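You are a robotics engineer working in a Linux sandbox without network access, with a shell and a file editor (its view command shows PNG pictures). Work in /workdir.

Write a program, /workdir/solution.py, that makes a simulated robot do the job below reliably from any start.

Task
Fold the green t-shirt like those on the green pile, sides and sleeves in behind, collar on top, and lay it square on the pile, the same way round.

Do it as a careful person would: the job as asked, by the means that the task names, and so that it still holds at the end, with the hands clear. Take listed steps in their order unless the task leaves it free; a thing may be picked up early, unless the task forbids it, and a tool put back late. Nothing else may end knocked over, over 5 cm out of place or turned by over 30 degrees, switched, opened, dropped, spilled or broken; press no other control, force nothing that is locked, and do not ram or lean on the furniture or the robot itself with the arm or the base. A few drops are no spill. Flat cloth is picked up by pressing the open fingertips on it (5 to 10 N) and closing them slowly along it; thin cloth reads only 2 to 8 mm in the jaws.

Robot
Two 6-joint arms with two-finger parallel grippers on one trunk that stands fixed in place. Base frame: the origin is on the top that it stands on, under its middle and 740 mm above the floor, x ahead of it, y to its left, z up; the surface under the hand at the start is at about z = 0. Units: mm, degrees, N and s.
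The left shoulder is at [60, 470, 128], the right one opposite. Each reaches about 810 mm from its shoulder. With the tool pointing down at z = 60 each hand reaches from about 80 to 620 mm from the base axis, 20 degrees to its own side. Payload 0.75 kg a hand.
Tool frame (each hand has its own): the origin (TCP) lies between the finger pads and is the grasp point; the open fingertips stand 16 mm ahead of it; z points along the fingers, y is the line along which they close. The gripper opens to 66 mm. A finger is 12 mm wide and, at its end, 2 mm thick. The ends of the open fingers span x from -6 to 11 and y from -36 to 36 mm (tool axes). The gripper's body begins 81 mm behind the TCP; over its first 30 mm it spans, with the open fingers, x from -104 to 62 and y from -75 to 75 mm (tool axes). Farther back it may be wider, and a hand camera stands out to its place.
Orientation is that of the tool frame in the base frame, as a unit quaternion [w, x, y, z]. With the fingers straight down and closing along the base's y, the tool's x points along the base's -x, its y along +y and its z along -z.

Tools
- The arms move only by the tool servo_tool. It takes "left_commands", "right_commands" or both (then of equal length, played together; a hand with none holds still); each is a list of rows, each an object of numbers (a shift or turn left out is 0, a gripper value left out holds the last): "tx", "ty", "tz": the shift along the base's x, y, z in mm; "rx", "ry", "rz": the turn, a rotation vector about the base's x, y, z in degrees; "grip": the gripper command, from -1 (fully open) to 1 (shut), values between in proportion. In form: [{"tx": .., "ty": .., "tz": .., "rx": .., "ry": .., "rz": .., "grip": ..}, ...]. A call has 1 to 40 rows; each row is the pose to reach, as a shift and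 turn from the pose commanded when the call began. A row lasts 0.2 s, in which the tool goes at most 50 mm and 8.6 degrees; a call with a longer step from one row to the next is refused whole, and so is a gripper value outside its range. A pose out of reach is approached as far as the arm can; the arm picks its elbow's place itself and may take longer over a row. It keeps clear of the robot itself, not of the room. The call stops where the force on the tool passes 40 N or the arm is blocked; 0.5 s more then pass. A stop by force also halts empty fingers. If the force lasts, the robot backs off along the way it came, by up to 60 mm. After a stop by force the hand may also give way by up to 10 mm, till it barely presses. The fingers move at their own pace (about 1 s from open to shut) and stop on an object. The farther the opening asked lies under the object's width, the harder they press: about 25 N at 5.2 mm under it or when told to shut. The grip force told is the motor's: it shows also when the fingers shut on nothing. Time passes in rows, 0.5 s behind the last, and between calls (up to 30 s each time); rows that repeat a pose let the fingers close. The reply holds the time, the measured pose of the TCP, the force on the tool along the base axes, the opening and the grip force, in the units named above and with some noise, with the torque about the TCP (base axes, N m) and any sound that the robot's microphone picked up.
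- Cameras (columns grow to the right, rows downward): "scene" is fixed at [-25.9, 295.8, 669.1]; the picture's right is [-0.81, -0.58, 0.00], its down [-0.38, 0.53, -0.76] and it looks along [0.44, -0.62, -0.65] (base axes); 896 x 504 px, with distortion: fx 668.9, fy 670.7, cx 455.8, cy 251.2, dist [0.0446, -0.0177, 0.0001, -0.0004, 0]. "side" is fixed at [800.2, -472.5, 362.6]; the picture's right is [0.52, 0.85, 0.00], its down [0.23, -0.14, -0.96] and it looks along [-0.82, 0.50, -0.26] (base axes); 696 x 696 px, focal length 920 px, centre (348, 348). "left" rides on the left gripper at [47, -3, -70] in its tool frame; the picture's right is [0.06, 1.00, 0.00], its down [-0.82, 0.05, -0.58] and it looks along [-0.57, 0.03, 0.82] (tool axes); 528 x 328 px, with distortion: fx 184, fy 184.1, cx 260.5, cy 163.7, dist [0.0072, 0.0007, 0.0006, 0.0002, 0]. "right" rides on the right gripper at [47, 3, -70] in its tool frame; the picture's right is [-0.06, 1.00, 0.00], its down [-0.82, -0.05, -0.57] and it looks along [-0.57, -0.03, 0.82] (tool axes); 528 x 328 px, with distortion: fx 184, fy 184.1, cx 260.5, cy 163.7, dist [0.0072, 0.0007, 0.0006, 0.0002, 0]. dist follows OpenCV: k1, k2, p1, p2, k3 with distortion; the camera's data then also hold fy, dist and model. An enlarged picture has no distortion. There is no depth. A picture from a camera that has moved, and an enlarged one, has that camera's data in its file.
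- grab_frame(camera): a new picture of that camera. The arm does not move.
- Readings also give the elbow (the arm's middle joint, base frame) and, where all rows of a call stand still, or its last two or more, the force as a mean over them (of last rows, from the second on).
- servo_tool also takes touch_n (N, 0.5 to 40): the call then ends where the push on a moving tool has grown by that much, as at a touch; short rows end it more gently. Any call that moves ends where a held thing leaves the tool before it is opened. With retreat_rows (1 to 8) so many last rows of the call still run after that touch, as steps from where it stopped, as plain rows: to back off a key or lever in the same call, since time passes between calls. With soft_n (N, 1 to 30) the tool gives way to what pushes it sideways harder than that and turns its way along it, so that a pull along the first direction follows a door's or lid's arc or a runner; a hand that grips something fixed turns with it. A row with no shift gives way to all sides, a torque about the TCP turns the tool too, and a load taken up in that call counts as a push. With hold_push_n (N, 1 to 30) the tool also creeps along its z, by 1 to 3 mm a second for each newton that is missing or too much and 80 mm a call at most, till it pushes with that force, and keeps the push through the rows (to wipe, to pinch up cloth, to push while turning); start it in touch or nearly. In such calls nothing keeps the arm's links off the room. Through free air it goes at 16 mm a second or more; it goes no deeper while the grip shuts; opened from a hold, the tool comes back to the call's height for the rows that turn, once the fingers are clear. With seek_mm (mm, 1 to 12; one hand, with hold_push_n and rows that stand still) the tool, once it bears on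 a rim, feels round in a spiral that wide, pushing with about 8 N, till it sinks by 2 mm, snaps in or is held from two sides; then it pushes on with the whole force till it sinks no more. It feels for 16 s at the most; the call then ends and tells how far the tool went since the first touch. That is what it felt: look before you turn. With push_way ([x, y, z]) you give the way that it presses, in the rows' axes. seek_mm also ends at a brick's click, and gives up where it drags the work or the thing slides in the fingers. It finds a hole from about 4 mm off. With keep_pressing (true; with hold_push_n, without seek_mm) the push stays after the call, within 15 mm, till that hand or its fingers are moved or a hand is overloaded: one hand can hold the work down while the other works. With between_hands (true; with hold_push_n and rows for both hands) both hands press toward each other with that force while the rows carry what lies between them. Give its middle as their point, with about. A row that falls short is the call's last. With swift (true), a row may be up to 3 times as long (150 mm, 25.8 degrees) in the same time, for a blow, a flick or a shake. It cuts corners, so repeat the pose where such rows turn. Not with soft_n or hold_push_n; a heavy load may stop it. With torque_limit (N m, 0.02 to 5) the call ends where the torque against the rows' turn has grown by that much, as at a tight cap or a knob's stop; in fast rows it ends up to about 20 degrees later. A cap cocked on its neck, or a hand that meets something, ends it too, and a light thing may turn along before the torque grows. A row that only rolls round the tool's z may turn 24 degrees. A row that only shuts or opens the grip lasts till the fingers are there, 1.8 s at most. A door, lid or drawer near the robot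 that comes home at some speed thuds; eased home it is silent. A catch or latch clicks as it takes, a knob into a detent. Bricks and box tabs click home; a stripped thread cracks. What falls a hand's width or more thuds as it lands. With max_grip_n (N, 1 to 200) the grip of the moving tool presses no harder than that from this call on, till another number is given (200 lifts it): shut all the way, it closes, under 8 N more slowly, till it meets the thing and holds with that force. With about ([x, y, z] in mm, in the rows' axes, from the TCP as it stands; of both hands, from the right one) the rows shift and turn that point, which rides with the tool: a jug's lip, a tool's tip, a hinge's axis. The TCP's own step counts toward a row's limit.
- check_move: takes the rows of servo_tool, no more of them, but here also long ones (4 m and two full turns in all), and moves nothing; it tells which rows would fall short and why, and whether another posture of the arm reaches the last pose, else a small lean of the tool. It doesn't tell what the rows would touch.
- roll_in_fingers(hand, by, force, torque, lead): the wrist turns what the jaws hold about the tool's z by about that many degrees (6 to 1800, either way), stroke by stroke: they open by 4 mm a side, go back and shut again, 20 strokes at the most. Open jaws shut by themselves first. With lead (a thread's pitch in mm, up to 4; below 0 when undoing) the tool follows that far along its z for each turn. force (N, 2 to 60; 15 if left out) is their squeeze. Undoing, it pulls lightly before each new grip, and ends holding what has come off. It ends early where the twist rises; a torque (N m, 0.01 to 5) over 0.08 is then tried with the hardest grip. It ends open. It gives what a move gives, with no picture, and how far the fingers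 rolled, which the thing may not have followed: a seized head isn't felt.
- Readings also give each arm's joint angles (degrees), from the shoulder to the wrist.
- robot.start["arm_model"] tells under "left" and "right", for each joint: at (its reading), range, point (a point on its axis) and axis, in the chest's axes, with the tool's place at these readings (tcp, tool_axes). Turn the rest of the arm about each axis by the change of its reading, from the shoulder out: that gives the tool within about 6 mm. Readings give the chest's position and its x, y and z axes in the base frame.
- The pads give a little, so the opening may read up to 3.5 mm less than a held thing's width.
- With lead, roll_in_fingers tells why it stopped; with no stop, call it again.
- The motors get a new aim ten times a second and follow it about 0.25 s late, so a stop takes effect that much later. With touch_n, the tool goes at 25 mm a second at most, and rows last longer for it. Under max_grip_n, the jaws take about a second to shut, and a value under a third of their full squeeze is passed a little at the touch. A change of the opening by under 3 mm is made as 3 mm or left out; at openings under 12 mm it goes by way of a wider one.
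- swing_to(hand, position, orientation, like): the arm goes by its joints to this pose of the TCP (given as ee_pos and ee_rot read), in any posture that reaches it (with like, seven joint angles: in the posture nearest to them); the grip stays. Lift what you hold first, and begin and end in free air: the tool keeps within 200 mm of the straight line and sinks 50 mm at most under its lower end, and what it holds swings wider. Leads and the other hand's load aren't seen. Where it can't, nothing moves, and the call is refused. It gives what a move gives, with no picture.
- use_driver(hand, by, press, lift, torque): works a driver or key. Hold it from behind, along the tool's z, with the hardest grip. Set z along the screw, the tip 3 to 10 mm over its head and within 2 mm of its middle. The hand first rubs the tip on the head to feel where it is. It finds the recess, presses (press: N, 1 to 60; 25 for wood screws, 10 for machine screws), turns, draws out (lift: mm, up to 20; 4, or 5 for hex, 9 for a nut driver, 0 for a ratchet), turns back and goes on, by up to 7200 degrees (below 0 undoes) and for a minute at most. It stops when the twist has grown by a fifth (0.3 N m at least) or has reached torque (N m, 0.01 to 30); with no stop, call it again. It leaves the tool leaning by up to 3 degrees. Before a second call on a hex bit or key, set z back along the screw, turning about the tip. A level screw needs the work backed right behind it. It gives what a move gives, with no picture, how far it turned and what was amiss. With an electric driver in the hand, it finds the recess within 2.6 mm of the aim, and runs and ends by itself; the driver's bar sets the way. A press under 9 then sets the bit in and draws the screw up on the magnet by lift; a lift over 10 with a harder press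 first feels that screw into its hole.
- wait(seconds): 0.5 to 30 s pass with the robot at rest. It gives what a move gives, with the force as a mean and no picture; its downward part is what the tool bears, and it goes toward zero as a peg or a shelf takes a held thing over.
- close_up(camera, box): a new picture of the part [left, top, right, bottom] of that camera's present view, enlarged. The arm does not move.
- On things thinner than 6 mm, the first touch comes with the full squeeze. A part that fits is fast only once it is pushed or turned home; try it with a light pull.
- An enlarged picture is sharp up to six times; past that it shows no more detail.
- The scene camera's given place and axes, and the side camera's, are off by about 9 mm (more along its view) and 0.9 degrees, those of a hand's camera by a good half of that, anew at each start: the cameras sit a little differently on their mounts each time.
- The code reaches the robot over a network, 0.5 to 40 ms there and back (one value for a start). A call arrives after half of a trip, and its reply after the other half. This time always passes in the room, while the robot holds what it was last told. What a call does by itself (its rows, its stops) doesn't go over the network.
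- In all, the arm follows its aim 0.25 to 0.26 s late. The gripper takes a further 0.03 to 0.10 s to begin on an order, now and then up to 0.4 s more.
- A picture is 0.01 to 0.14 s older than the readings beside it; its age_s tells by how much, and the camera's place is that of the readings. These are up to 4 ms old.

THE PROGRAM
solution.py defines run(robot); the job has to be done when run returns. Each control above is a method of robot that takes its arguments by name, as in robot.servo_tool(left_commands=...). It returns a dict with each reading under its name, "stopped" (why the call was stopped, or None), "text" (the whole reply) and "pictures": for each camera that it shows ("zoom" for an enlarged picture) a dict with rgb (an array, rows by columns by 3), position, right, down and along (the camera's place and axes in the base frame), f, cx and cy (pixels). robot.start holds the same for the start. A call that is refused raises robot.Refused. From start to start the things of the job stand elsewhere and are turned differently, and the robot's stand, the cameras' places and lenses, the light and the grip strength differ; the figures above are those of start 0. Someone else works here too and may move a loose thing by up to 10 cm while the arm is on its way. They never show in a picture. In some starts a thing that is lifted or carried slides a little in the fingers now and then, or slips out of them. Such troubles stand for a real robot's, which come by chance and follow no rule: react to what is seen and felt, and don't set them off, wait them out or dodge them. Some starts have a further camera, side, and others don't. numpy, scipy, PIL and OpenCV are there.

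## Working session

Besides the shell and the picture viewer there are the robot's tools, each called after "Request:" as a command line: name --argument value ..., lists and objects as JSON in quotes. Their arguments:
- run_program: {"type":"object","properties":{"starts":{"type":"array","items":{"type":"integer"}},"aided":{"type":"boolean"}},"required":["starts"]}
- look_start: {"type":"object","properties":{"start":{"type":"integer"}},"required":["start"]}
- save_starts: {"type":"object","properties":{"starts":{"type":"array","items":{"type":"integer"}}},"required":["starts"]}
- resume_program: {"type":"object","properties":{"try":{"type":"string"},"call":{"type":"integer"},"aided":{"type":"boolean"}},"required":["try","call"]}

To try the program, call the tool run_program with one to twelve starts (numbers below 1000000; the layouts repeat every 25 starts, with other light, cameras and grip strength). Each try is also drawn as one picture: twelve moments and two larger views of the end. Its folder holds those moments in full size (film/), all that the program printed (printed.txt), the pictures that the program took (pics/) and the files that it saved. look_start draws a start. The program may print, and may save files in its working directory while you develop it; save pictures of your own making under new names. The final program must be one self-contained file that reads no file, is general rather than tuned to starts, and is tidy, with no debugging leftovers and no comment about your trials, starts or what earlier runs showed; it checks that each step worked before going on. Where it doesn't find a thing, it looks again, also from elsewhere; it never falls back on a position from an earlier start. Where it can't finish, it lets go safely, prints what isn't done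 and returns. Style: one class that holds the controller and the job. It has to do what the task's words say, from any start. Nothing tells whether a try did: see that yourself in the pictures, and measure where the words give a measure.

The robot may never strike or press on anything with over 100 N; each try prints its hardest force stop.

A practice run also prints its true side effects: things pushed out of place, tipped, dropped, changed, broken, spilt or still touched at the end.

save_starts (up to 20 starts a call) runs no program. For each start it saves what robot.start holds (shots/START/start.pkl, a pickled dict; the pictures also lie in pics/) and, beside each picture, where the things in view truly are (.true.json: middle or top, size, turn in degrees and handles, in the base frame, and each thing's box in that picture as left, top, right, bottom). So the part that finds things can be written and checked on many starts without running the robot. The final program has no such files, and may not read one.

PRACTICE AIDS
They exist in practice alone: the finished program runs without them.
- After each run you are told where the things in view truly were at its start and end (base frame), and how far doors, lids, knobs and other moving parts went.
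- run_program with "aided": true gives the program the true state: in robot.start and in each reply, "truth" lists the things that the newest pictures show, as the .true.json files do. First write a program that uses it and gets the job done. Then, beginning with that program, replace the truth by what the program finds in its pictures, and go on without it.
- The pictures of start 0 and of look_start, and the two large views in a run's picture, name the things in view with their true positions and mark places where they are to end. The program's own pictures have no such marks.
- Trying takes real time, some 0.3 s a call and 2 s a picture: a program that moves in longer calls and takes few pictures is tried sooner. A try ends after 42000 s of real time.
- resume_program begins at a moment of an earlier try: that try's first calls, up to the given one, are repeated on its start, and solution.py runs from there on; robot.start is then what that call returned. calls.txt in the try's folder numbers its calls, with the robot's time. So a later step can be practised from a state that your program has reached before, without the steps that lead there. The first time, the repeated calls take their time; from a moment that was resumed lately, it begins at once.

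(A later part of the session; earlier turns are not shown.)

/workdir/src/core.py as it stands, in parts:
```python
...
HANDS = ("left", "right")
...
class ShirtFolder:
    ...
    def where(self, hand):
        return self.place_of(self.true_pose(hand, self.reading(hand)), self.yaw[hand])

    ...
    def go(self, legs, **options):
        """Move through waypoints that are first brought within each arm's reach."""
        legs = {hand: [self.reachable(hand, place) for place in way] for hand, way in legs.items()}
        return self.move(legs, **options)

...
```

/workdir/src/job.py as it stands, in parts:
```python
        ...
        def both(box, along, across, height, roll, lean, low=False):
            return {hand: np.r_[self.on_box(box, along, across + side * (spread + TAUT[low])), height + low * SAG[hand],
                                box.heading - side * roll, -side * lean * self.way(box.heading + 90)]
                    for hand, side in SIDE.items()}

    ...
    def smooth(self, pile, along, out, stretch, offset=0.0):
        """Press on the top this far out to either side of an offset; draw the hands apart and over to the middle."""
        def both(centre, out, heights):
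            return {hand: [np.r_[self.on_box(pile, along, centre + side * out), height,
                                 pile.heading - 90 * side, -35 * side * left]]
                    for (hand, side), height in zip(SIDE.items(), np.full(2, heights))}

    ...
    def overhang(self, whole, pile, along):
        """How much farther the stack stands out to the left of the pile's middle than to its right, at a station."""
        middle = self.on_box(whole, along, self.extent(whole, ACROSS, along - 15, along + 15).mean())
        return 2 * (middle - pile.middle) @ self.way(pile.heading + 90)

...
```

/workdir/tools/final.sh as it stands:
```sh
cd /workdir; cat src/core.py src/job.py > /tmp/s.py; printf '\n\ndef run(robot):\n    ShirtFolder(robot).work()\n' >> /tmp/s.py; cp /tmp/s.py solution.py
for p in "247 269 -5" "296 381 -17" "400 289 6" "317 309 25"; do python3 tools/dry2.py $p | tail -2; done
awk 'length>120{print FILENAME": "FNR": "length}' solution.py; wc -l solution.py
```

```bash
cd /workdir && sed -n 270,345p src/job.py; diff src/job_084.py src/job.py; diff src/core_084.py src/core.py
```

```text
            outside = self.cloth_beyond(self.overlook(hand), side, line)
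            if len(outside) * STEP ** 2 < 300:
                return
            if not tries_left:
                raise RuntimeError(f"the {hand} side does not stay folded")
            if np.linalg.norm(outside - cuff, axis=1).min() < 5:
                self.swing_over(hand, *cuff, line)
            else:
                along, across = outside[outside[:, 1] > outside[:, 1].max() - 10].mean(axis=0)
                self.swing_over(hand, min(along, half[HEM, 0] - 18), across - 14, line)

    def swing_over(self, hand, along, across, line):
        """Pinch the shirt's edge at this point and swing it briskly over a fold line."""
        side, heading = SIDE[hand], self.shirt[2]
        spot = self.on_shirt(along, side * across), heading + 90 * side, heading, [0, 0]
        if not (self.pinch({hand: spot}, 36) and self.holds(0.8)):
            self.let_go(25 * UP)
            return
        span, lean = 2 * (across - line), {"left": -40, "right": -20}[hand]
        start = self.taken[hand]
        end = self.reachable(hand, np.r_[self.on_shirt(along - SLANT[hand] * span, side * (across - span)),
                                         CUFF_DROP, heading, lean * self.way(heading + 90)], 0)
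        last, rows = self.aim[hand][:3, 3], []
        for place, share in zip([*self.arc(start, end, 0.5, 2), end], (0.5, 1, 1)):
            place = np.r_[place[:3], start[3:] + (end[3:] - start[3:]) * share]
            step = self.motor_pose(hand, place)[:3, 3] - last
            place[:3] -= step * max(0, 1 - 147 / max(np.linalg.norm(step), 1))
            last = self.motor_pose(hand, place)[:3, 3]
            rows.append(place)
        self.play({hand: rows}, swift=True)
        self.let_go(np.r_[-12 * side * self.way(heading + 90), 30])

    def fold_sides(self):
        for hand in HANDS:
            self.fold_side(hand)
            if hand == "left":
                self.park(hand)

    def fold_half(self):
        """Carry the hem in both hands up to the shoulders."""
        for least in (1.5, 1.2, 0.7):
            strip = self.measure(self.overlook("right"), self.shirt[:2], self.shirt[2], 7)
            if strip is None or strip.length < 1.7 * self.pile.length or strip.width > self.pile.width + 60:
                raise RuntimeError("the shirt does not lie in a straight strip")
            if self.carry_hem(strip, least):
                self.let_go(np.r_[-22 * self.way(strip.heading), 16])
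                self.go({"left": [[220, 120, 150, -60, 0, 0], PARK["left"]], "right": [[200, -200, 150, 60, 0, 0]]})
                return self.check_packet(self.on_box(strip, -strip.length / 4, 0), strip.heading)
            self.put_back()
            self.park("left")
        raise RuntimeError("the hem could not be held")

    def carry_hem(self, strip, least):
        """Pinch both corners of the hem and bring them over the shoulders; tells whether they stayed in the jaws."""
        heading, neck = strip.heading, -strip.length / 2
        hem = self.extent(strip, ALONG, -16, 16)[1]
        stretches = (neck + 40, neck + 115), (hem - 70, hem - 15)
        self.narrowest = min(np.ptp(self.extent(strip, ACROSS, *stretch)) for stretch in stretches)
        shoulders, corners = (self.sides_of(strip, *stretch) for stretch in stretches)
        spread, lean = np.ptp(corners) / 2 - 24, {"left": -33, "right": 26}
        self.go({hand: [np.r_[self.on_box(strip, hem - 50, side * 170), 110, heading - 90 * side, 0, -25 * side]]
                 for hand, side in SIDE.items()})
        if not self.pinch({hand: (self.on_box(strip, hem - 14, corners.mean() + side * spread), heading,
                                  heading - 90 * side, lean[hand] * self.way(heading + 90))
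                           for hand, side in SIDE.items()}, 38):
            return False
        ends = {hand: np.r_[self.on_box(strip, neck + HEM_SHORT + 20, shoulders.mean() + side * spread), 18,
                            heading - 90 * side, np.array([-12, -25 * side]) @ self.axes(heading)]
                for hand, side in SIDE.items()}
        steps = [dict(zip(HANDS, places))
                 for places in zip(*(self.arc(self.taken[hand], ends[hand], 0.55, 8) for hand in HANDS))]
        return self.carry(steps[:1], 44) and self.holds(least) and self.carry(steps[1:], 44) and self.holds(0.5)

    def check_packet(self, middle, heading):
        """Measure the folded shirt, which has to be about as large as those on the pile."""
        self.packet = self.inspect("right", middle, heading, 12, "folded shirt")
266c266
<         side, line = SIDE[hand], self.pile.width / 2 + EASE[hand]
---
>         side, line = SIDE[hand], self.pile.width / 2 + EASE
268c268
<         cuff = half[CUFF_TOP] + 0.43 * (half[CUFF_LOW] - half[CUFF_TOP]) - [0, 20]
---
>         cuff = half[CUFF_TOP] + 0.43 * (half[CUFF_LOW] - half[CUFF_TOP]) - [0, CUFF_BITE[hand]]
291c291
<                                          CUFF_DROP[hand], heading, lean * self.way(heading + 90)], 0)
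---
>                                          CUFF_DROP, heading, lean * self.way(heading + 90)], 0)
459,479c459,487
<     def smooth(self, pile, along, starts, ends):
<         """Press on the top with both hands and stroke across it. Starts and ends are outward from its middle."""
<         def both(outward, above):
<             return {hand: [np.r_[self.on_box(pile, along, side * out), self.top + up,
<                                  pile.heading - 90 * side, -side * 35 * self.way(pile.heading + 90)]]
<                     for (hand, side), (out, up) in zip(SIDE.items(), np.broadcast(np.full(2, outward), above))}
< 
<         press = dict(hold_push_n=2, push_way=[0, 0, -1])
<         self.go(both(100, 110), grips=dict.fromkeys(HANDS, 24))
<         self.go(both(starts, STROKE + 36))
<         for _ in range(2):      # the second move takes out the lag of the first
<             self.go(both(starts, STROKE), speed=12)
<         self.play({hand: [self.aimed(hand)] * 5 for hand in HANDS}, **press)
<         if np.any(ends != starts):
<             self.go(both(ends, [self.where(hand)[2] - self.top + SAG[hand] / 2 for hand in HANDS]), speed=8, **press)
<         self.go(both(ends + 6, 105))
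< 
<     def tidy_collar(self, pile):
<         """Stroke the collar till it lies flat in the middle; gives the stack's box and whether it does."""
<         sides = np.array(list(SIDE.values()))
<         for tries_left in range(3, -1, -1):
---
>     def smooth(self, pile, along, out, stretch, offset=0.0):
>         """Press on the top this far out to either side of an offset; draw the hands apart and over to the middle."""
>         def both(centre, out, heights):
>             return {hand: [np.r_[self.on_box(pile, along, centre + side * out), height,
>                                  pile.heading - 90 * side, -35 * side * left]]
>                     for (hand, side), height in zip(SIDE.items(), np.full(2, heights))}
> 
>         left, press = self.way(pile.heading + 90), dict(hold_push_n=4, push_way=[0, 0, -1])
>         self.go(both(0, 100, self.top + 110), grips=dict.fromkeys(HANDS, 24))
>         self.go(both(offset, out, self.top + STROKE + 36))
>         for _ in range(2):      # a second move takes out the lag of the first
>             self.go(both(offset, out, self.top + STROKE), speed=12)
>         self.play({hand: [self.aimed(hand)] * 6 for hand in HANDS}, **press)
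>         for sag in (0.5, 0):
>             lagging = {hand: self.where(hand) for hand in HANDS}
>             self.go(both(0, out + stretch, [lagging[hand][2] + sag * SAG[hand] for hand in HANDS]), speed=8, **press)
>         # Aimed back by their lag, the hands rise without dragging the cloth along.
>         self.go({hand: [lagging[hand] + np.r_[-3 * side * left, up + SAG[hand], 0, 0, 0] for up in (32, 75)]
>                  for hand, side in SIDE.items()})
> 
>     def overhang(self, whole, pile, along):
>         """How much farther the stack stands out to the left of the pile's middle than to its right, at a station."""
>         middle = self.on_box(whole, along, self.extent(whole, ACROSS, along - 15, along + 15).mean())
>         return 2 * (middle - pile.middle) @ self.way(pile.heading + 90)
> 
>     def square_up(self, pile):
>         """Stroke the shirt till it lies flat and in the middle; gives the stack's box and whether it does."""
>         self.smooth(pile, -64, 36, 28)
>         for attempt in range(4):
482c490
<             offset, shadow = self.collar_on(pile, whole.view)
---
>             collar, shadow = self.collar_on(pile, whole.view)
484,488c492,499
<             if (flat and abs(offset) < 12) or not tries_left:
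<                 return whole, flat and abs(offset) < 22
<             starts = np.clip(52 + sides * offset, 30, 74)
<             shift = np.clip(1.3 * offset, -24, 24)              # the cloth follows the fingers only in part
<             self.smooth(pile, -66, starts, starts - sides * shift + (6 if flat else 18))
---
>             near = np.clip(0.5 * collar + 0.4 * self.overhang(whole, pile, -65), -22, 22)
>             far = np.clip(0.75 * self.overhang(whole, pile, 70), -16, 16)
>             if attempt == 3 or (attempt and flat and max(abs(near), abs(far)) < 8):
>                 return whole, flat and abs(collar) < 22
>             if not attempt or abs(far) > 5:
>                 self.smooth(pile, 72, 52, 1, far)
>             if not flat or abs(near) > 5:
>                 self.smooth(pile, -60, 50, 5 if flat else 14, near)
505,507c516
<             self.smooth(pile, -64, 39, 72)
<             self.smooth(pile, 82, 55, 55)
<             whole, neat = self.tidy_collar(pile)
---
>             whole, neat = self.square_up(pile)
26c26
< EASE = {"left": 0.0, "right": 2.0}          # a side's fold lies this far outside the pile's width, for its bend
---
> EASE = 2.0                                  # a side's fold lies this far outside the pile's width, for its bend
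28c28,29
< CUFF_DROP = {"left": 28.0, "right": 36.0}   # a cuff is let go this high, clear of the layers under it
---
> CUFF_BITE = {"left": 16.0, "right": 20.0}   # it is pinched this far in from its edge
> CUFF_DROP = 37.0                            # and let go this high, clear of the layers under it
46c47
< ARM_SPREAD = np.r_[np.radians([1.5, 1.5, 1.5, 2.5, 2.0, 2.5]), np.radians([0.5] * 3), [3.0] * 3]
---
> ARM_SPREAD = np.r_[np.radians([1.5, 1.5, 1.5, 2.5, 2.0, 2.5]), np.radians([0.5] * 3), 3.0, 3.0, 6.0]
```

```bash
cd /workdir && cat tools/dry2.py; echo ------; cat tools/rb6.sh; echo ------; cat exp/g3.py; echo ------; cat exp/dev6.py; ls runs | tail -20
```

```text
# dry run with canned perception: finds programming errors and refused rows
import sys,os,pickle,numpy as np
sys.path.insert(0,'/workdir/tools'); from fake import Fake
os.makedirs('/tmp/dry',exist_ok=True); os.chdir('/tmp/dry')
exec(open('/tmp/s.py').read())
def box(m,h,L,W,height=12):
    a,b=np.meshgrid(np.arange(-L/2,L/2,2.),np.arange(-W/2,W/2,2.))
    return SimpleNamespace(middle=np.array(m,float),heading=h,length=L,width=W,height=height,view=None,points=np.c_[a.ravel(),b.ravel()])
C=ShirtFolder
def survey(s): s.shirt=np.r_[285,-100,0,TEE.ravel()]
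C.survey_shirt=survey
HOME=[float(x) for x in sys.argv[1:4]] or [400,289,6]
def fp(s): s.top=42; s.pile=box(HOME[:2],HOME[2],223,177,32)
C.find_pile=fp
cnt={'n':0}
def cb(s,v,side,line):
    cnt['n']+=1; k=(cnt['n']-1)%3
    if k==0: return np.array([[-74.5,217.6]]*100)
    if k==1: return np.array([[210,166.]]*100)
    return np.zeros((0,2))
C.cloth_beyond=cb
def ov(s,h): v=s.look_from(h,np.r_[s.on_shirt(-155,50+50*SIDE[h]),284,0,0,0]); v['matched']=0; return v
C.overlook=ov
C.measure=lambda s,v,m,h,z: box(m,h,452,184,z) if z==7 else box(m,h,226,186 if z==12 else 177,z)
C.top_of=lambda s,b:70
C.collar_lead=lambda s,b: 3
hold={'n':0}
def holds(s,least): hold['n']+=1; return least not in(1.5,5.4)
C.holds=holds
T=iter([(40,0),(-40,900),(0,900),(3,0)])
C.collar_on=lambda s,*a: next(T)
run(Fake(0))
------
cd /workdir; cat src/core.py src/job.py exp/dev6.py exp/$1.py > solution.py; python3 -c "compile(open('solution.py').read(),'s','exec')"
------
class X(Dev):
    def smooth(s,*a):
        ShirtFolder.smooth(s,*a); s.tell('%d/%d'%(a[1],round((a+(0,))[4])))
    def collar_on(s,pile,view):
        r=ShirtFolder.collar_on(s,pile,view); w=s.measure(view,pile.middle,pile.heading,s.top+14); print('   seen',np.round(r),[round(s.overhang(w,pile,a)) for a in(-65,70)])
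        im=s.plan_view(view,s.grid(pile.middle,pile.heading+180,150,140,.8),54)[0]; im=np.uint8(255*(im/255.)**.7)
        cv2.rectangle(im,(175-118,187-143),(175+118,187+143),(255,80,0),1)
        s.film=getattr(s,'film',[])+[im]; cv2.imwrite('strip.jpg',np.hstack(s.film)[...,::-1]); return r
def run(robot):
    s=X(robot,'released'); s.tell('start'); print(s.square_up(s.moved)[1])
------

import pickle,copy,glob
class Count:
    def __init__(s,r,n=0): s.r,s.n,s.start,s.Refused=r,n,r.start,r.Refused
    def __getattr__(s,k):
        def f(**a):
            s.last=getattr(s.r,k)(**a); s.n+=1; return s.last
        return f
KEYS=('links','mount','errors','top','pile','shirt','packet','narrowest','aim','yaw','taken')
class Dev(ShirtFolder):
    def __init__(s,robot,resume=None):
        s.marks={}; s.f=open('log.txt','w'); s.moved=None
        if resume is None:
            super().__init__(Count(robot)); s.first=s.look_from; s.tourviews=[]
        else:
            best=None
            for p in sorted(glob.glob('/workdir/runs/*/marks.pkl')):
                for k,m in pickle.load(open(p,'rb')).items():
                    if k==resume:
                        d=np.linalg.norm(np.array(m['pos'])-[robot.start[h+'_ee_pos'] for h in HANDS])
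                        if best is None or d<=best[0]: best=d,p,m
            d,p,m=best; print('state',p.split('/')[-2],round(d,2)); s.robot=Count(robot,m['call']); s.state=robot.start; s.moved=m['moved']
            for k in KEYS: setattr(s,k,m['S'][k])
    def log(s,*a):
        with np.printoptions(precision=1,suppress=True,linewidth=200): print(*a,file=s.f,flush=True)
    def play(s,rows,grips=None,**o):
        ok=super().play(rows,grips,**o); L=s.state
        for h in rows:
            s.log(f"#{s.robot.n} t={L['clock']:.1f} n={len(rows[h])}",h[0],'want',np.array(rows[h][-1]),'err',s.where(h)-rows[h][-1],'w',L[h+'_width'],'F',L[h+'_force'],(L['stopped'] or '')[:90])
        return ok
    def mark(s,name,grab=True,**more):
        if grab: s.robot.grab_frame(camera='scene')
        while name in s.marks: name+='+'
        L=s.state; S={k:copy.deepcopy(getattr(s,k)) for k in KEYS if k not in('pile','packet')}; S.update(pile=s.pile,packet=s.packet)
        s.marks[name]=dict(call=s.robot.n,t=L['clock'],truth=s.robot.last.get('truth'),pos=[L[h+'_ee_pos'] for h in HANDS],where=[s.where(h) for h in HANDS],aimed=[s.aimed(h) for h in HANDS],
            width=[L[h+'_width'] for h in HANDS],S=S,moved=s.moved,**more)
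        s.log('MARK',name,s.robot.n)
    def dump(s): pickle.dump(s.marks,open('marks.pkl','wb'))
    def shot(s,name,view,middle,heading,z,L=150,W=140,rect=True):
        im=s.plan_view(view,s.grid(middle,heading+180,L,W,1.),z)[0].copy()
        if rect: cv2.rectangle(im,(W-95,L-115),(W+95,L+115),(255,80,0),1)
        cv2.imwrite(name+'.png',im[...,::-1])
    def overlook(s,hand):
        v=super().overlook(hand); s.mark('over_'+hand,False,view=v); return v
    def check_packet(s,*a):
        super().check_packet(*a); s.mark('packet',False)
    def lay_on(s,pile):
        s.moved=pile; s.mark('lay_on'); s.laying=True; super().lay_on(pile); s.laying=False
        s.go({"right": [[300, -150, 200, 90, 0, 10]]})
        w=s.inspect("left", pile.middle, pile.heading, s.top + 14, "pile"); s.mark('released',False,view=w.view)
    def sides_of(s,*a):
        r=super().sides_of(*a); s.mark('sides',False,sides=r); return r
    def carry(s,steps,speed):
        ok=super().carry(steps,speed)
        if getattr(s,'laying',0): s.mark({1:'lift',4:'hang',5:'down'}[len(steps)])
        return ok
    def smooth(s,*a):
        super().smooth(*a); s.mark('smooth',args=a[1:])
    def collar_on(s,pile,view):
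        r=super().collar_on(pile,view); s.mark('collar',False,view=view,collar=r); return r
    def check_stack(s,whole,pile):
        s.mark('end',False,view=whole.view); super().check_stack(whole,pile)
    def tell(s,name):
        s.mark(name); T=s.robot.last['truth']; t=next(x for x in T if x['name']=='green t-shirt')
        P=sorted((x for x in T if x['name'].startswith('folded green')),key=lambda x:-x['centre'][2])
        if P: s.P=P[0]
        c=np.array(s.P['centre'][:2]); A=s.axes(s.P['yaw']-90); g=lambda q:(np.array(q)[...,:2]-c)@A.T; C=g(t['corners'])
        with np.printoptions(precision=0,suppress=True):
            print('%-8s'%name,'mid',g(t['centre']),'neck',g(t['neck']),t['neck'][2],'near',np.sort(C[C[:,0]<0,1]),'far',np.sort(C[C[:,0]>=0,1]),'xs',C[np.lexsort((C[:,1],C[:,0]>0)),0],'top',t['top_z'],'pile',c,s.P['yaw'])
    def view(s,name):
        pile=s.moved; s.go({"right": [[300, -150, 200, 90, 0, 10]]})
        w=s.inspect("left", pile.middle, pile.heading, s.top + 14, "pile"); r=ShirtFolder.collar_on(s,pile,w.view); print('   seen',np.round(r))
        im=s.plan_view(w.view,s.grid(pile.middle,pile.heading+180,150,140,.8),54)[0]; im=np.uint8(255*(im/255.)**.7)
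        cv2.rectangle(im,(175-118,187-143),(175+118,187+143),(255,80,0),1); cv2.putText(im,name,(4,16),0,.55,(255,0,0),2)
        s.film=getattr(s,'film',[])+[im]; cv2.imwrite('strip.jpg',np.hstack(s.film)[...,::-1]); return w,r
149_start328
149_start329
149_start330
149_start331
149_start332
150_start322
151_start322
152_start328
153_start329
154_start331
155_start322
156_start328
157_start329
158_start331
159_start328
160_start331
161_start322
162_start328
163_start329
164_start331
```

```bash
cd /workdir && for r in runs/16[1-4]*; do echo $r; cat $r/printed.txt; done; python3 - <<'E'
import re
p='src/job.py'; s=open(p).read()
s=s.replace('''        for sag in (0.5, 0):
            lagging = {hand: self.where(hand) for hand in HANDS}
            self.go(both(0, out + stretch, [lagging[hand][2] + sag * SAG[hand] for hand in HANDS]), speed=8, **press)
''','''        for sag in (0.5, 0):
            lagging = {hand: self.where(hand) for hand in HANDS}
            heights = [lagging[hand][2] + sag * SAG[hand] for hand in HANDS]
            self.go(both(-np.clip(offset, -SLACK, SLACK), out + stretch, heights), speed=8, **press)
''')
s=s.replace("self.smooth(pile, -60, 50, 5 if flat else 14, near)","self.smooth(pile, -60, 50, 1 if flat else 14, near)")
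s=s.replace("self.smooth(pile, -64, 36, 28)","self.smooth(pile, -64, 36, 26)")
s=s.replace("far = np.clip(0.75 * self.overhang(whole, pile, 70), -16, 16)","far = np.clip(0.6 * self.overhang(whole, pile, 70), -14, 14)")
open(p,'w').write(s)
p='src/core.py'; s=open(p).read()
s=s.replace('''SAG = {''','''SLACK = 4.0                                 # stroked sideways, it stays this far behind the fingertips
SAG = {''')
open(p,'w').write(s)
E
bash tools/rb6.sh g3
```

```text
runs/161_start322
state 149_start322 0.33
start    mid [13. -4.] neck [-89.  -7.] 52.0 near [-86.  73.] far [-91.  86.] xs [-80. -81. 102. 104.] top 86.0 pile [347. 147.] 98.0
-64/0    mid [10. -5.] neck [-99. -14.] 43.0 near [-86.  80.] far [-91.  87.] xs [-101.  -95.  102.  102.] top 81.0 pile [347. 147.] 98.0
   seen [-6. 12.] [-9, -8]
72/-6    mid [10. -5.] neck [-98. -16.] 43.0 near [-88.  80.] far [-90.  87.] xs [-96. -95. 106. 103.] top 77.0 pile [347. 147.] 98.0
-60/-7   mid [10. -5.] neck [-99. -14.] 43.0 near [-88.  83.] far [-90.  87.] xs [-98. -95. 106. 103.] top 77.0 pile [347. 147.] 98.0
   seen [-7.  0.] [-8, -6]
True
runs/162_start328
state 149_start328 0.42
start    mid [ 9. 13.] neck [-87.  11.] 64.0 near [-66.  94.] far [-78. 101.] xs [-86. -83. 101. 100.] top 82.0 pile [362. 143.] 99.0
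-64/0    mid [ 5. 13.] neck [-100.   20.] 44.0 near [-77. 105.] far [-77. 101.] xs [-97. -97.  96.  98.] top 78.0 pile [362. 143.] 99.0
   seen [18. 88.] [24, 26]
72/16    mid [5. 9.] neck [-100.   21.] 43.0 near [-75. 102.] far [-86.  89.] xs [-100.  -93.   93.  102.] top 75.0 pile [362. 143.] 99.0
-60/18   mid [2. 2.] neck [-104.    6.] 44.0 near [-93.  89.] far [-87.  87.] xs [-99. -98.  95.  98.] top 76.0 pile [362. 143.] 99.0
   seen [ 2. 60.] [1, -2]
True
runs/163_start329
state 149_start329 0.45
start    mid [ 9. -4.] neck [-87.   2.] 45.0 near [-83.  67.] far [-86.  82.] xs [-84. -81. 101.  99.] top 85.0 pile [367. 144.] 97.0
-64/0    mid [ 6. -7.] neck [-99. -19.] 43.0 near [-104.   67.] far [-85.  82.] xs [ -90. -101.  102.   96.] top 78.0 pile [367. 144.] 97.0
   seen [-19.  12.] [-16, -12]
72/-9    mid [ 5. -5.] neck [-99. -18.] 44.0 near [-103.   69.] far [-81.  82.] xs [ -87. -101.  106.   96.] top 75.0 pile [367. 144.] 97.0
-60/-16  mid [ 6. -2.] neck [-101.  -10.] 43.0 near [-96.  77.] far [-80.  83.] xs [ -89. -100.  106.   96.] top 74.0 pile [367. 144.] 97.0
   seen [-9. 24.] [-10, 1]
-60/-9   mid [ 6. -2.] neck [-101.  -11.] 43.0 near [-97.  77.] far [-79.  83.] xs [ -89. -101.  106.   96.] top 74.0 pile [367. 144.] 97.0
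   seen [-9. 20.] [-10, 2]
-60/-8   mid [ 5. -2.] neck [-102.  -10.] 43.0 near [-96.  78.] far [-79.  83.] xs [ -90. -101.  105.   96.] top 74.0 pile [367. 144.] 97.0
   seen [-8. 24.] [-9, 2]
True
runs/164_start331
state 149_start331 0.3
start    mid [8. 9.] neck [-89.   6.] 68.0 near [-76.  97.] far [-77.  99.] xs [-89. -93.  97.  99.] top 84.0 pile [367. 147.] 98.0
-64/0    mid [5. 9.] neck [-102.    9.] 46.0 near [-79. 103.] far [-78.  98.] xs [-100.  -93.   95.   98.] top 77.0 pile [367. 147.] 98.0
   seen [11.  0.] [18, 16]
72/12    mid [6. 6.] neck [-102.    8.] 47.0 near [-79. 103.] far [-80.  89.] xs [-101.  -92.   97.  100.] top 72.0 pile [367. 147.] 98.0
-60/13   mid [4. 4.] neck [-105.    2.] 44.0 near [-86. 101.] far [-89.  87.] xs [-104.  -93.   88.   99.] top 72.0 pile [367. 147.] 98.0
   seen [3. 0.] [16, 2]
True
```

Request:
resume_program --try "161_start322" --call 131 --aided true

```text
start 322: the program ran to its end; ended at 240 s after 36 calls; force stops 0; side effects: sports pile was pushed out of place; picture: runs/165_start322/film.png
truly, at the start (base frame, mm): green t-shirt middle [279.0, -100.0, 2.0], its own corners (two of the hem, then the upper outer ends) [[510.0, 67.0, 2.0], [510.0, -266.0, 2.0], [164.0, -352.0, 3.0], [164.0, 152.0, 3.0]], the middle of its top edge [76.0, -100.0, 2.0], 100% lying open; folded green t-shirt middle [338.0, 300.0, 31.0], turned 92.0 degrees; folded green t-shirt middle [338.0, 307.0, 10.0], turned 90.0 degrees
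truly, at the end (base frame, mm): green t-shirt middle [357.0, 147.0, 54.0], its own corners (two of the hem, then the upper outer ends) [[281.0, 108.0, 49.0], [267.0, 161.0, 49.0], [333.0, 102.0, 50.0], [361.0, 167.0, 50.0]], the middle of its top edge [250.0, 126.0, 43.0], 27% lying open; folded green t-shirt middle [347.0, 147.0, 31.0], turned 98.0 degrees; folded green t-shirt middle [345.0, 148.0, 10.0], turned 96.0 degrees
state 149_start322 0.33
start    mid [13. -4.] neck [-89.  -7.] 52.0 near [-86.  73.] far [-91.  86.] xs [-80. -81. 102. 104.] top 86.0 pile [347. 147.] 98.0
-64/0    mid [10. -5.] neck [-98. -13.] 43.0 near [-85.  82.] far [-91.  87.] xs [-101.  -95.  102.  103.] top 81.0 pile [347. 147.] 98.0
   seen [-6. 20.] [-8, -6]
72/-4    mid [10. -5.] neck [-98. -14.] 43.0 near [-85.  82.] far [-87.  86.] xs [-98. -95. 104. 104.] top 78.0 pile [347. 147.] 98.0
-60/-6   mid [10. -1.] neck [-99.  -7.] 43.0 near [-80.  91.] far [-86.  86.] xs [-99. -94. 102. 104.] top 77.0 pile [347. 147.] 98.0
   seen [-1. 16.] [4, 2]
True
```

Request:
resume_program --try "163_start329" --call 131 --aided true

```text
start 329: the program ran to its end; ended at 248 s after 36 calls; force stops 0; side effects: sports pile was pushed out of place; picture: runs/166_start329/film.png
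truly, at the start (base frame, mm): green t-shirt middle [279.0, -100.0, 2.0], its own corners (two of the hem, then the upper outer ends) [[510.0, 67.0, 2.0], [510.0, -266.0, 2.0], [164.0, -352.0, 3.0], [164.0, 152.0, 3.0]], the middle of its top edge [76.0, -100.0, 2.0], 100% lying open; folded green t-shirt middle [359.0, 368.0, 31.0], turned 90.0 degrees; folded green t-shirt middle [360.0, 377.0, 10.0], turned 88.0 degrees
truly, at the end (base frame, mm): green t-shirt middle [372.0, 145.0, 54.0], its own corners (two of the hem, then the upper outer ends) [[283.0, 119.0, 50.0], [292.0, 154.0, 49.0], [348.0, 81.0, 52.0], [329.0, 203.0, 61.0]], the middle of its top edge [266.0, 131.0, 43.0], 24% lying open; folded green t-shirt middle [367.0, 144.0, 31.0], turned 97.0 degrees; folded green t-shirt middle [365.0, 145.0, 10.0], turned 95.0 degrees
state 149_start329 0.45
start    mid [ 9. -4.] neck [-87.   2.] 45.0 near [-83.  67.] far [-86.  82.] xs [-84. -81. 101.  99.] top 85.0 pile [367. 144.] 97.0
-64/0    mid [ 6. -7.] neck [-99. -19.] 43.0 near [-104.   68.] far [-85.  82.] xs [-89. -99. 102.  96.] top 78.0 pile [367. 144.] 97.0
   seen [-19.  12.] [-16, -12]
72/-7    mid [ 6. -5.] neck [-99. -17.] 44.0 near [-101.   69.] far [-79.  82.] xs [-87. -98. 106.  96.] top 75.0 pile [367. 144.] 97.0
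-60/-16  mid [5. 0.] neck [-102.   -1.] 43.0 near [-87.  85.] far [-77.  83.] xs [-91. -97. 104.  96.] top 76.0 pile [367. 144.] 97.0
   seen [ 1. 24.] [0, 4]
True
```

Request:
resume_program --try "162_start328" --call 131 --aided true

```text
start 328: the program ran to its end; ended at 246 s after 36 calls; force stops 0; side effects: sports pile was pushed out of place; picture: runs/167_start328/film.png
truly, at the start (base frame, mm): green t-shirt middle [279.0, -100.0, 2.0], its own corners (two of the hem, then the upper outer ends) [[510.0, 67.0, 2.0], [511.0, -266.0, 2.0], [164.0, -352.0, 3.0], [164.0, 153.0, 3.0]], the middle of its top edge [76.0, -100.0, 2.0], 100% lying open; folded green t-shirt middle [350.0, 247.0, 31.0], turned 94.0 degrees; folded green t-shirt middle [348.0, 253.0, 10.0], turned 92.0 degrees
truly, at the end (base frame, mm): green t-shirt middle [364.0, 143.0, 54.0], its own corners (two of the hem, then the upper outer ends) [[280.0, 95.0, 49.0], [277.0, 149.0, 46.0], [356.0, 99.0, 51.0], [356.0, 173.0, 54.0]], the middle of its top edge [260.0, 131.0, 45.0], 26% lying open; folded green t-shirt middle [362.0, 143.0, 31.0], turned 99.0 degrees; folded green t-shirt middle [360.0, 144.0, 10.0], turned 97.0 degrees
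state 149_start328 0.42
start    mid [ 9. 13.] neck [-87.  11.] 64.0 near [-66.  94.] far [-78. 101.] xs [-86. -83. 101. 100.] top 82.0 pile [362. 143.] 99.0
-64/0    mid [ 5. 13.] neck [-98.  21.] 43.0 near [-75. 104.] far [-77. 101.] xs [-96. -96.  97.  99.] top 78.0 pile [362. 143.] 99.0
   seen [18. 52.] [24, 26]
72/14    mid [5. 9.] neck [-98.  21.] 43.0 near [-73. 103.] far [-85.  88.] xs [-99. -92.  93. 103.] top 75.0 pile [362. 143.] 99.0
-60/18   mid [ 2. -0.] neck [-103.    4.] 45.0 near [-95.  86.] far [-87.  85.] xs [-100.  -97.   94.   96.] top 77.0 pile [362. 143.] 99.0
   seen [ 1. 48.] [-3, -4]
True
```

Request:
resume_program --try "164_start331" --call 134 --aided true

```text
start 331: the program ran to its end; ended at 248 s after 36 calls; force stops 0; side effects: sports pile was pushed out of place; picture: runs/168_start331/film.png
truly, at the start (base frame, mm): green t-shirt middle [279.0, -100.0, 2.0], its own corners (two of the hem, then the upper outer ends) [[510.0, 67.0, 2.0], [510.0, -266.0, 2.0], [164.0, -352.0, 3.0], [164.0, 152.0, 3.0]], the middle of its top edge [76.0, -100.0, 2.0], 100% lying open; folded green t-shirt middle [317.0, 309.0, 31.0], turned 115.0 degrees; folded green t-shirt middle [315.0, 319.0, 10.0], turned 113.0 degrees
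truly, at the end (base frame, mm): green t-shirt middle [369.0, 149.0, 53.0], its own corners (two of the hem, then the upper outer ends) [[279.0, 114.0, 50.0], [268.0, 167.0, 48.0], [358.0, 98.0, 51.0], [337.0, 202.0, 55.0]], the middle of its top edge [262.0, 131.0, 44.0], 27% lying open; folded green t-shirt middle [367.0, 147.0, 31.0], turned 98.0 degrees; folded green t-shirt middle [365.0, 147.0, 10.0], turned 96.0 degrees
state 149_start331 0.3
start    mid [8. 9.] neck [-89.   6.] 68.0 near [-76.  97.] far [-77.  99.] xs [-89. -93.  97.  99.] top 84.0 pile [367. 147.] 98.0
-64/0    mid [5. 9.] neck [-103.    9.] 46.0 near [-79. 103.] far [-78.  98.] xs [-101.  -93.   94.   98.] top 77.0 pile [367. 147.] 98.0
   seen [11.  0.] [18, 16]
72/10    mid [5. 6.] neck [-103.   10.] 46.0 near [-78. 103.] far [-81.  89.] xs [-103.  -92.   95.  101.] top 73.0 pile [367. 147.] 98.0
-60/13   mid [2. 2.] neck [-106.   -1.] 44.0 near [-89.  99.] far [-82.  87.] xs [-106.  -93.   96.   97.] top 74.0 pile [367. 147.] 98.0
   seen [-1.  4.] [10, 0]
True
```

```bash
cd /workdir && bash tools/final.sh && cp solution.py src/final_169.py && cp src/core.py src/core_169.py && cp src/job.py src/job_169.py; cat tools/judge.py; cat tools/overhang.py; ls view/t*.txt | tail -3; cat $(ls view/t*.txt | tail -1); df -h /workdir | tail -1
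```

```text
The shirt lies folded on the pile.
The shirt lies folded on the pile.
The shirt lies folded on the pile.
The shirt lies folded on the pile.
946 solution.py
# usage: judge.py RUN table ; table rows: start  homex homey  midx midy  neckx necky  pilex piley yaw
import sys,glob,json,pickle,os,numpy as np,cv2
run_,tab=sys.argv[1:3]
exec(open('/workdir/solution.py').read())
class R: pass
def pic(p):
    d=json.load(open(p[:-4]+'.json')); d['rgb']=cv2.imread(p)[...,::-1].copy(); return d
os.makedirs('/workdir/view/j',exist_ok=True)
for row in np.loadtxt(tab,ndmin=2):
    n=int(row[0]); d=f'/workdir/runs/{run_}_start{n}'
    r=R(); r.start=pickle.load(open(f'/workdir/shots/{n}/start.pkl','rb'))
    P=[p for p in sorted(glob.glob(d+'/pics/*.png')) if '/000_' not in p]; it=iter(P)
    f=ShirtFolder(r); f.park=lambda *a:None; f.look_from=lambda h,p: f.view_of(h,pic(next(it)))
    f.survey_shirt(); f.find_pile()
    off=f.pile.middle-row[1:3]; c=row[7:9]; h=row[9]-90; A=f.axes(h)
    v=f.view_of('left',pic(P[-1])); b=f.measure(v,c,h,56)
    im=f.plan_view(v,f.grid(c+off,h+180,150,140,.5),56)[0].copy()
    cv2.rectangle(im,(280-189,300-229),(280+189,300+229),(255,80,0),1)
    cv2.imwrite(f'/workdir/view/j/start{n}.jpg',im[...,::-1])
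    mid,neck=(row[3:5]-c)@A.T,(row[5:7]-c)@A.T
    print(n,'stack %.0fx%.0f (pile %.0fx%.0f) turn %4.1f'%(b.length,b.width,f.pile.length,f.pile.width,b.heading-h),'| true mid %3.0f %3.0f neck %4.0f %3.0f'%(*mid,*neck),'| pile moved %.0f'%np.linalg.norm(c-row[1:3]))
# usage: overhang.py RUN table : how far the top shirt's outline stands out over the pile's true outline (mm)
import sys,glob,json,pickle,os,numpy as np,cv2
run_,tab=sys.argv[1:3]
exec(open('/workdir/solution.py').read())
class R: pass
def pic(p):
    d=json.load(open(p[:-4]+'.json')); d['rgb']=cv2.imread(p)[...,::-1].copy(); return d
for row in np.loadtxt(tab,ndmin=2):
    n=int(row[0]); d=f'/workdir/runs/{run_}_start{n}'
    r=R(); r.start=pickle.load(open(f'/workdir/shots/{n}/start.pkl','rb'))
    P=[p for p in sorted(glob.glob(d+'/pics/*.png')) if '/000_' not in p]; it=iter(P)
    f=ShirtFolder(r); f.park=lambda *a:None; f.look_from=lambda h,p: f.view_of(h,pic(next(it)))
    f.survey_shirt(); f.find_pile()
    off=f.pile.middle-row[1:3]; c=row[7:9]; h=row[9]-90; A=f.axes(h)
    v=f.view_of('left',pic(P[-1])); out=[]
    for z in (56,46):
        b=f.measure(v,c,h,z)
        pts=(b.middle+b.points@f.axes(b.heading)-c-off)@A.T
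        lo,hi=np.sort(pts,axis=0)[[3,-4]]
        out.append('z%d near %3.0f far %3.0f right %3.0f left %3.0f'%(z,-lo[0]-114.5,hi[0]-114.5,-lo[1]-94.5,hi[1]-94.5))
    print(n,' | '.join(out),'| calls',sum(1 for _ in open(d+'/calls.txt')),'pics',len(P))
view/t074.txt
view/t084.txt
view/t086.txt
309 271 291 272 284 170 312 266 287 72
310 384 286 406 301 296 269 384 289 97
311 305 344 306 358 205 352 299 345 92
312 389 244 397 262 293 240 392 252 101
313 296 381 305 370 204 407 303 381 69
314 314 266 330 265 225 279 317 266 89
315 287 329 296 328 194 363 284 324 72
316 376 331 382 342 283 315 382 338 106
317 360 307 371 311 267 291 363 309 95
318 400 289 416 301 311 291 407 292 93
319 350 352 351 338 254 392 340 346 56
320 320 260 336 258 226 258 327 260 86
/dev/vda        252G  4.8G   77G   6% /
```

Request:
run_program --starts '[333,334,335,336,337,338,339,340,341,342,343,344]'

```text
start 333: the program ran to its end; ended at 263 s after 171 calls; force stops 0; side effects: none; picture: runs/169_start333/film.png
truly, at the start (base frame, mm): green t-shirt middle [279.0, -100.0, 2.0], its own corners (two of the hem, then the upper outer ends) [[510.0, 67.0, 2.0], [510.0, -266.0, 2.0], [164.0, -352.0, 3.0], [164.0, 152.0, 3.0]], the middle of its top edge [76.0, -100.0, 2.0], 100% lying open; folded green t-shirt middle [349.0, 352.0, 31.0], turned 113.0 degrees; folded green t-shirt middle [346.0, 361.0, 10.0], turned 111.0 degrees
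truly, at the end (base frame, mm): green t-shirt middle [347.0, 361.0, 53.0], its own corners (two of the hem, then the upper outer ends) [[269.0, 293.0, 47.0], [243.0, 359.0, 47.0], [343.0, 305.0, 51.0], [317.0, 399.0, 54.0]], the middle of its top edge [245.0, 313.0, 43.0], 28% lying open; folded green t-shirt middle [346.0, 359.0, 31.0], turned 113.0 degrees; folded green t-shirt middle [344.0, 362.0, 10.0], turned 112.0 degrees
The shirt lies folded on the pile.

start 334: the program ran to its end; ended at 256 s after 171 calls; force stops 0; side effects: none; picture: runs/169_start334/film.png
truly, at the start (base frame, mm): green t-shirt middle [279.0, -100.0, 2.0], its own corners (two of the hem, then the upper outer ends) [[510.0, 67.0, 2.0], [511.0, -266.0, 2.0], [164.0, -352.0, 3.0], [164.0, 153.0, 3.0]], the middle of its top edge [76.0, -100.0, 2.0], 100% lying open; folded green t-shirt middle [271.0, 291.0, 31.0], turned 74.0 degrees; folded green t-shirt middle [276.0, 299.0, 10.0], turned 71.0 degrees
truly, at the end (base frame, mm): green t-shirt middle [277.0, 290.0, 53.0], its own corners (two of the hem, then the upper outer ends) [[165.0, 288.0, 48.0], [177.0, 366.0, 53.0], [245.0, 247.0, 52.0], [285.0, 334.0, 54.0]], the middle of its top edge [185.0, 322.0, 50.0], 26% lying open; folded green t-shirt middle [270.0, 292.0, 31.0], turned 74.0 degrees; folded green t-shirt middle [271.0, 296.0, 10.0], turned 73.0 degrees
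The shirt lies folded on the pile.

start 335: the program ran to its end; ended at 263 s after 168 calls; force stops 0; side effects: none; picture: runs/169_start335/film.png
truly, at the start (base frame, mm): green t-shirt middle [279.0, -100.0, 2.0], its own corners (two of the hem, then the upper outer ends) [[510.0, 67.0, 2.0], [510.0, -266.0, 2.0], [164.0, -352.0, 3.0], [164.0, 152.0, 3.0]], the middle of its top edge [76.0, -100.0, 2.0], 100% lying open; folded green t-shirt middle [384.0, 286.0, 31.0], turned 98.0 degrees; folded green t-shirt middle [382.0, 289.0, 10.0], turned 96.0 degrees
truly, at the end (base frame, mm): green t-shirt middle [394.0, 296.0, 53.0], its own corners (two of the hem, then the upper outer ends) [[301.0, 248.0, 48.0], [302.0, 316.0, 43.0], [387.0, 244.0, 53.0], [379.0, 342.0, 58.0]], the middle of its top edge [286.0, 276.0, 43.0], 27% lying open; folded green t-shirt middle [383.0, 293.0, 31.0], turned 97.0 degrees; folded green t-shirt middle [381.0, 289.0, 10.0], turned 96.0 degrees
The shirt lies folded on the pile.

start 336: the program ran to its end; ended at 239 s after 160 calls; force stops 0; side effects: none; picture: runs/169_start336/film.png
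truly, at the start (base frame, mm): green t-shirt middle [279.0, -100.0, 2.0], its own corners (two of the hem, then the upper outer ends) [[510.0, 67.0, 2.0], [510.0, -266.0, 2.0], [164.0, -352.0, 3.0], [164.0, 152.0, 3.0]], the middle of its top edge [76.0, -100.0, 2.0], 100% lying open; folded green t-shirt middle [305.0, 344.0, 31.0], turned 92.0 degrees; folded green t-shirt middle [306.0, 352.0, 10.0], turned 90.0 degrees
truly, at the end (base frame, mm): green t-shirt middle [311.0, 347.0, 53.0], its own corners (two of the hem, then the upper outer ends) [[215.0, 315.0, 47.0], [216.0, 361.0, 52.0], [273.0, 293.0, 52.0], [284.0, 405.0, 57.0]], the middle of its top edge [201.0, 347.0, 48.0], 26% lying open; folded green t-shirt middle [301.0, 345.0, 31.0], turned 88.0 degrees
The shirt lies folded on the pile.

start 337: the program ran to its end; ended at 255 s after 168 calls; force stops 0; side effects: none; picture: runs/169_start337/film.png
truly, at the start (base frame, mm): green t-shirt middle [279.0, -100.0, 2.0], its own corners (two of the hem, then the upper outer ends) [[510.0, 67.0, 2.0], [510.0, -266.0, 2.0], [164.0, -352.0, 3.0], [164.0, 152.0, 3.0]], the middle of its top edge [76.0, -100.0, 2.0], 100% lying open; folded green t-shirt middle [389.0, 244.0, 31.0], turned 103.0 degrees; folded green t-shirt middle [386.0, 246.0, 10.0], turned 100.0 degrees
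truly, at the end (base frame, mm): green t-shirt middle [395.0, 249.0, 54.0], its own corners (two of the hem, then the upper outer ends) [[317.0, 208.0, 47.0], [309.0, 248.0, 45.0], [362.0, 196.0, 52.0], [379.0, 264.0, 51.0]], the middle of its top edge [288.0, 230.0, 43.0], 26% lying open; folded green t-shirt middle [392.0, 247.0, 31.0], turned 99.0 degrees; folded green t-shirt middle [389.0, 243.0, 10.0], turned 99.0 degrees
The shirt lies folded on the pile.

start 338: the program ran to its end; ended at 266 s after 171 calls; force stops 0; side effects: none; picture: runs/169_start338/film.png
truly, at the start (base frame, mm): green t-shirt middle [279.0, -100.0, 2.0], its own corners (two of the hem, then the upper outer ends) [[510.0, 67.0, 2.0], [511.0, -266.0, 2.0], [164.0, -352.0, 3.0], [164.0, 153.0, 3.0]], the middle of its top edge [76.0, -100.0, 2.0], 100% lying open; folded green t-shirt middle [296.0, 381.0, 31.0], turned 73.0 degrees; folded green t-shirt middle [301.0, 388.0, 10.0], turned 70.0 degrees
truly, at the end (base frame, mm): green t-shirt middle [290.0, 379.0, 55.0], its own corners (two of the hem, then the upper outer ends) [[207.0, 400.0, 56.0], [209.0, 425.0, 51.0], [239.0, 354.0, 51.0], [276.0, 446.0, 58.0]], the middle of its top edge [189.0, 405.0, 49.0], 25% lying open; folded green t-shirt middle [291.0, 377.0, 31.0], turned 70.0 degrees
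The shirt lies folded on the pile.

start 339: the program ran to its end; ended at 267 s after 180 calls; force stops 0; side effects: none; picture: runs/169_start339/film.png
truly, at the start (base frame, mm): green t-shirt middle [279.0, -100.0, 2.0], its own corners (two of the hem, then the upper outer ends) [[510.0, 67.0, 2.0], [511.0, -266.0, 2.0], [164.0, -352.0, 3.0], [164.0, 153.0, 3.0]], the middle of its top edge [76.0, -100.0, 2.0], 100% lying open; folded green t-shirt middle [314.0, 266.0, 31.0], turned 88.0 degrees; folded green t-shirt middle [315.0, 277.0, 10.0], turned 85.0 degrees
truly, at the end (base frame, mm): green t-shirt middle [325.0, 266.0, 53.0], its own corners (two of the hem, then the upper outer ends) [[231.0, 250.0, 48.0], [229.0, 309.0, 43.0], [298.0, 222.0, 51.0], [310.0, 306.0, 55.0]], the middle of its top edge [216.0, 279.0, 43.0], 27% lying open; folded green t-shirt middle [321.0, 269.0, 31.0], turned 85.0 degrees; folded green t-shirt middle [319.0, 273.0, 10.0], turned 84.0 degrees
The shirt lies folded on the pile.

start 340: the program ran to its end; ended at 256 s after 163 calls; force stops 0; side effects: none; picture: runs/169_start340/film.png
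truly, at the start (base frame, mm): green t-shirt middle [279.0, -100.0, 2.0], its own corners (two of the hem, then the upper outer ends) [[510.0, 67.0, 2.0], [510.0, -266.0, 2.0], [164.0, -352.0, 3.0], [164.0, 152.0, 3.0]], the middle of its top edge [76.0, -100.0, 2.0], 100% lying open; folded green t-shirt middle [287.0, 329.0, 31.0], turned 74.0 degrees; folded green t-shirt middle [292.0, 337.0, 10.0], turned 72.0 degrees
truly, at the end (base frame, mm): green t-shirt middle [303.0, 318.0, 53.0], its own corners (two of the hem, then the upper outer ends) [[205.0, 328.0, 54.0], [230.0, 396.0, 46.0], [266.0, 286.0, 51.0], [296.0, 378.0, 56.0]], the middle of its top edge [206.0, 346.0, 47.0], 26% lying open; folded green t-shirt middle [290.0, 323.0, 31.0], turned 71.0 degrees; folded green t-shirt middle [291.0, 323.0, 10.0], turned 69.0 degrees
The shirt lies folded on the pile.

start 341: the program ran to its end; ended at 264 s after 171 calls; force stops 0; side effects: none; picture: runs/169_start341/film.png
truly, at the start (base frame, mm): green t-shirt middle [279.0, -100.0, 2.0], its own corners (two of the hem, then the upper outer ends) [[510.0, 67.0, 2.0], [510.0, -266.0, 2.0], [164.0, -352.0, 3.0], [164.0, 152.0, 3.0]], the middle of its top edge [76.0, -100.0, 2.0], 100% lying open; folded green t-shirt middle [376.0, 331.0, 31.0], turned 108.0 degrees; folded green t-shirt middle [374.0, 336.0, 10.0], turned 106.0 degrees
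truly, at the end (base frame, mm): green t-shirt middle [396.0, 338.0, 53.0], its own corners (two of the hem, then the upper outer ends) [[309.0, 279.0, 48.0], [282.0, 337.0, 53.0], [396.0, 286.0, 51.0], [356.0, 383.0, 55.0]], the middle of its top edge [290.0, 308.0, 45.0], 27% lying open; folded green t-shirt middle [386.0, 338.0, 31.0], turned 107.0 degrees; folded green t-shirt middle [384.0, 336.0, 10.0], turned 106.0 degrees
The shirt lies folded on the pile.

start 342: the program ran to its end; ended at 250 s after 160 calls; force stops 0; side effects: none; picture: runs/169_start342/film.png
truly, at the start (base frame, mm): green t-shirt middle [279.0, -100.0, 2.0], its own corners (two of the hem, then the upper outer ends) [[510.0, 67.0, 2.0], [510.0, -266.0, 2.0], [164.0, -352.0, 3.0], [164.0, 152.0, 3.0]], the middle of its top edge [76.0, -100.0, 2.0], 100% lying open; folded green t-shirt middle [360.0, 307.0, 31.0], turned 96.0 degrees; folded green t-shirt middle [358.0, 311.0, 10.0], turned 93.0 degrees
truly, at the end (base frame, mm): green t-shirt middle [366.0, 311.0, 54.0], its own corners (two of the hem, then the upper outer ends) [[270.0, 288.0, 51.0], [270.0, 317.0, 43.0], [343.0, 253.0, 51.0], [346.0, 343.0, 54.0]], the middle of its top edge [265.0, 298.0, 47.0], 24% lying open; folded green t-shirt middle [362.0, 311.0, 31.0], turned 95.0 degrees; folded green t-shirt middle [359.0, 310.0, 10.0], turned 94.0 degrees
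The shirt lies folded on the pile.

start 343: the program ran to its end; ended at 254 s after 160 calls; force stops 0; side effects: none; picture: runs/169_start343/film.png
truly, at the start (base frame, mm): green t-shirt middle [279.0, -100.0, 2.0], its own corners (two of the hem, then the upper outer ends) [[510.0, 67.0, 2.0], [511.0, -266.0, 2.0], [164.0, -352.0, 3.0], [164.0, 153.0, 3.0]], the middle of its top edge [76.0, -100.0, 2.0], 100% lying open; folded green t-shirt middle [400.0, 289.0, 31.0], turned 96.0 degrees; folded green t-shirt middle [397.0, 294.0, 10.0], turned 94.0 degrees
truly, at the end (base frame, mm): green t-shirt middle [406.0, 294.0, 54.0], its own corners (two of the hem, then the upper outer ends) [[311.0, 275.0, 56.0], [307.0, 307.0, 43.0], [380.0, 231.0, 51.0], [369.0, 327.0, 55.0]], the middle of its top edge [298.0, 286.0, 54.0], 25% lying open; folded green t-shirt middle [402.0, 296.0, 31.0], turned 96.0 degrees; folded green t-shirt middle [398.0, 294.0, 10.0], turned 95.0 degrees
The shirt lies folded on the pile.

start 344: the program ran to its end; ended at 251 s after 163 calls; force stops 0; side effects: none; picture: runs/169_start344/film.png
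truly, at the start (base frame, mm): green t-shirt middle [279.0, -100.0, 2.0], its own corners (two of the hem, then the upper outer ends) [[510.0, 67.0, 2.0], [510.0, -266.0, 2.0], [164.0, -352.0, 3.0], [164.0, 152.0, 3.0]], the middle of its top edge [76.0, -100.0, 2.0], 100% lying open; folded green t-shirt middle [350.0, 352.0, 31.0], turned 58.0 degrees; folded green t-shirt middle [357.0, 354.0, 10.0], turned 55.0 degrees
truly, at the end (base frame, mm): green t-shirt middle [351.0, 340.0, 53.0], its own corners (two of the hem, then the upper outer ends) [[264.0, 373.0, 49.0], [282.0, 403.0, 49.0], [295.0, 314.0, 51.0], [351.0, 389.0, 58.0]], the middle of its top edge [260.0, 399.0, 44.0], 27% lying open; folded green t-shirt middle [344.0, 346.0, 31.0], turned 56.0 degrees; folded green t-shirt middle [347.0, 343.0, 10.0], turned 54.0 degrees
The shirt lies folded on the pile.
```

Request:
save_starts --starts '[333,334,335,336,337,338,339,340,341,342,343,344]'

```text
shots/333: start.pkl, pics/000_scene.true.json, pics/000_right.true.json, pics/000_left.true.json, pics/000_side.true.json
shots/334: start.pkl, pics/000_scene.true.json, pics/000_right.true.json, pics/000_left.true.json, pics/000_side.true.json
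shots/335: start.pkl, pics/000_scene.true.json, pics/000_right.true.json, pics/000_left.true.json, pics/000_side.true.json
shots/336: start.pkl, pics/000_scene.true.json, pics/000_right.true.json, pics/000_left.true.json, pics/000_side.true.json
shots/337: start.pkl, pics/000_scene.true.json, pics/000_right.true.json, pics/000_left.true.json, pics/000_side.true.json
shots/338: start.pkl, pics/000_scene.true.json, pics/000_right.true.json, pics/000_left.true.json, pics/000_side.true.json
shots/339: start.pkl, pics/000_scene.true.json, pics/000_right.true.json, pics/000_left.true.json, pics/000_side.true.json
shots/340: start.pkl, pics/000_scene.true.json, pics/000_right.true.json, pics/000_left.true.json, pics/000_side.true.json
shots/341: start.pkl, pics/000_scene.true.json, pics/000_right.true.json, pics/000_left.true.json, pics/000_side.true.json
shots/342: start.pkl, pics/000_scene.true.json, pics/000_right.true.json, pics/000_left.true.json, pics/000_side.true.json
shots/343: start.pkl, pics/000_scene.true.json, pics/000_right.true.json, pics/000_left.true.json, pics/000_side.true.json
shots/344: start.pkl, pics/000_scene.true.json, pics/000_right.true.json, pics/000_left.true.json, pics/000_side.true.json
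```

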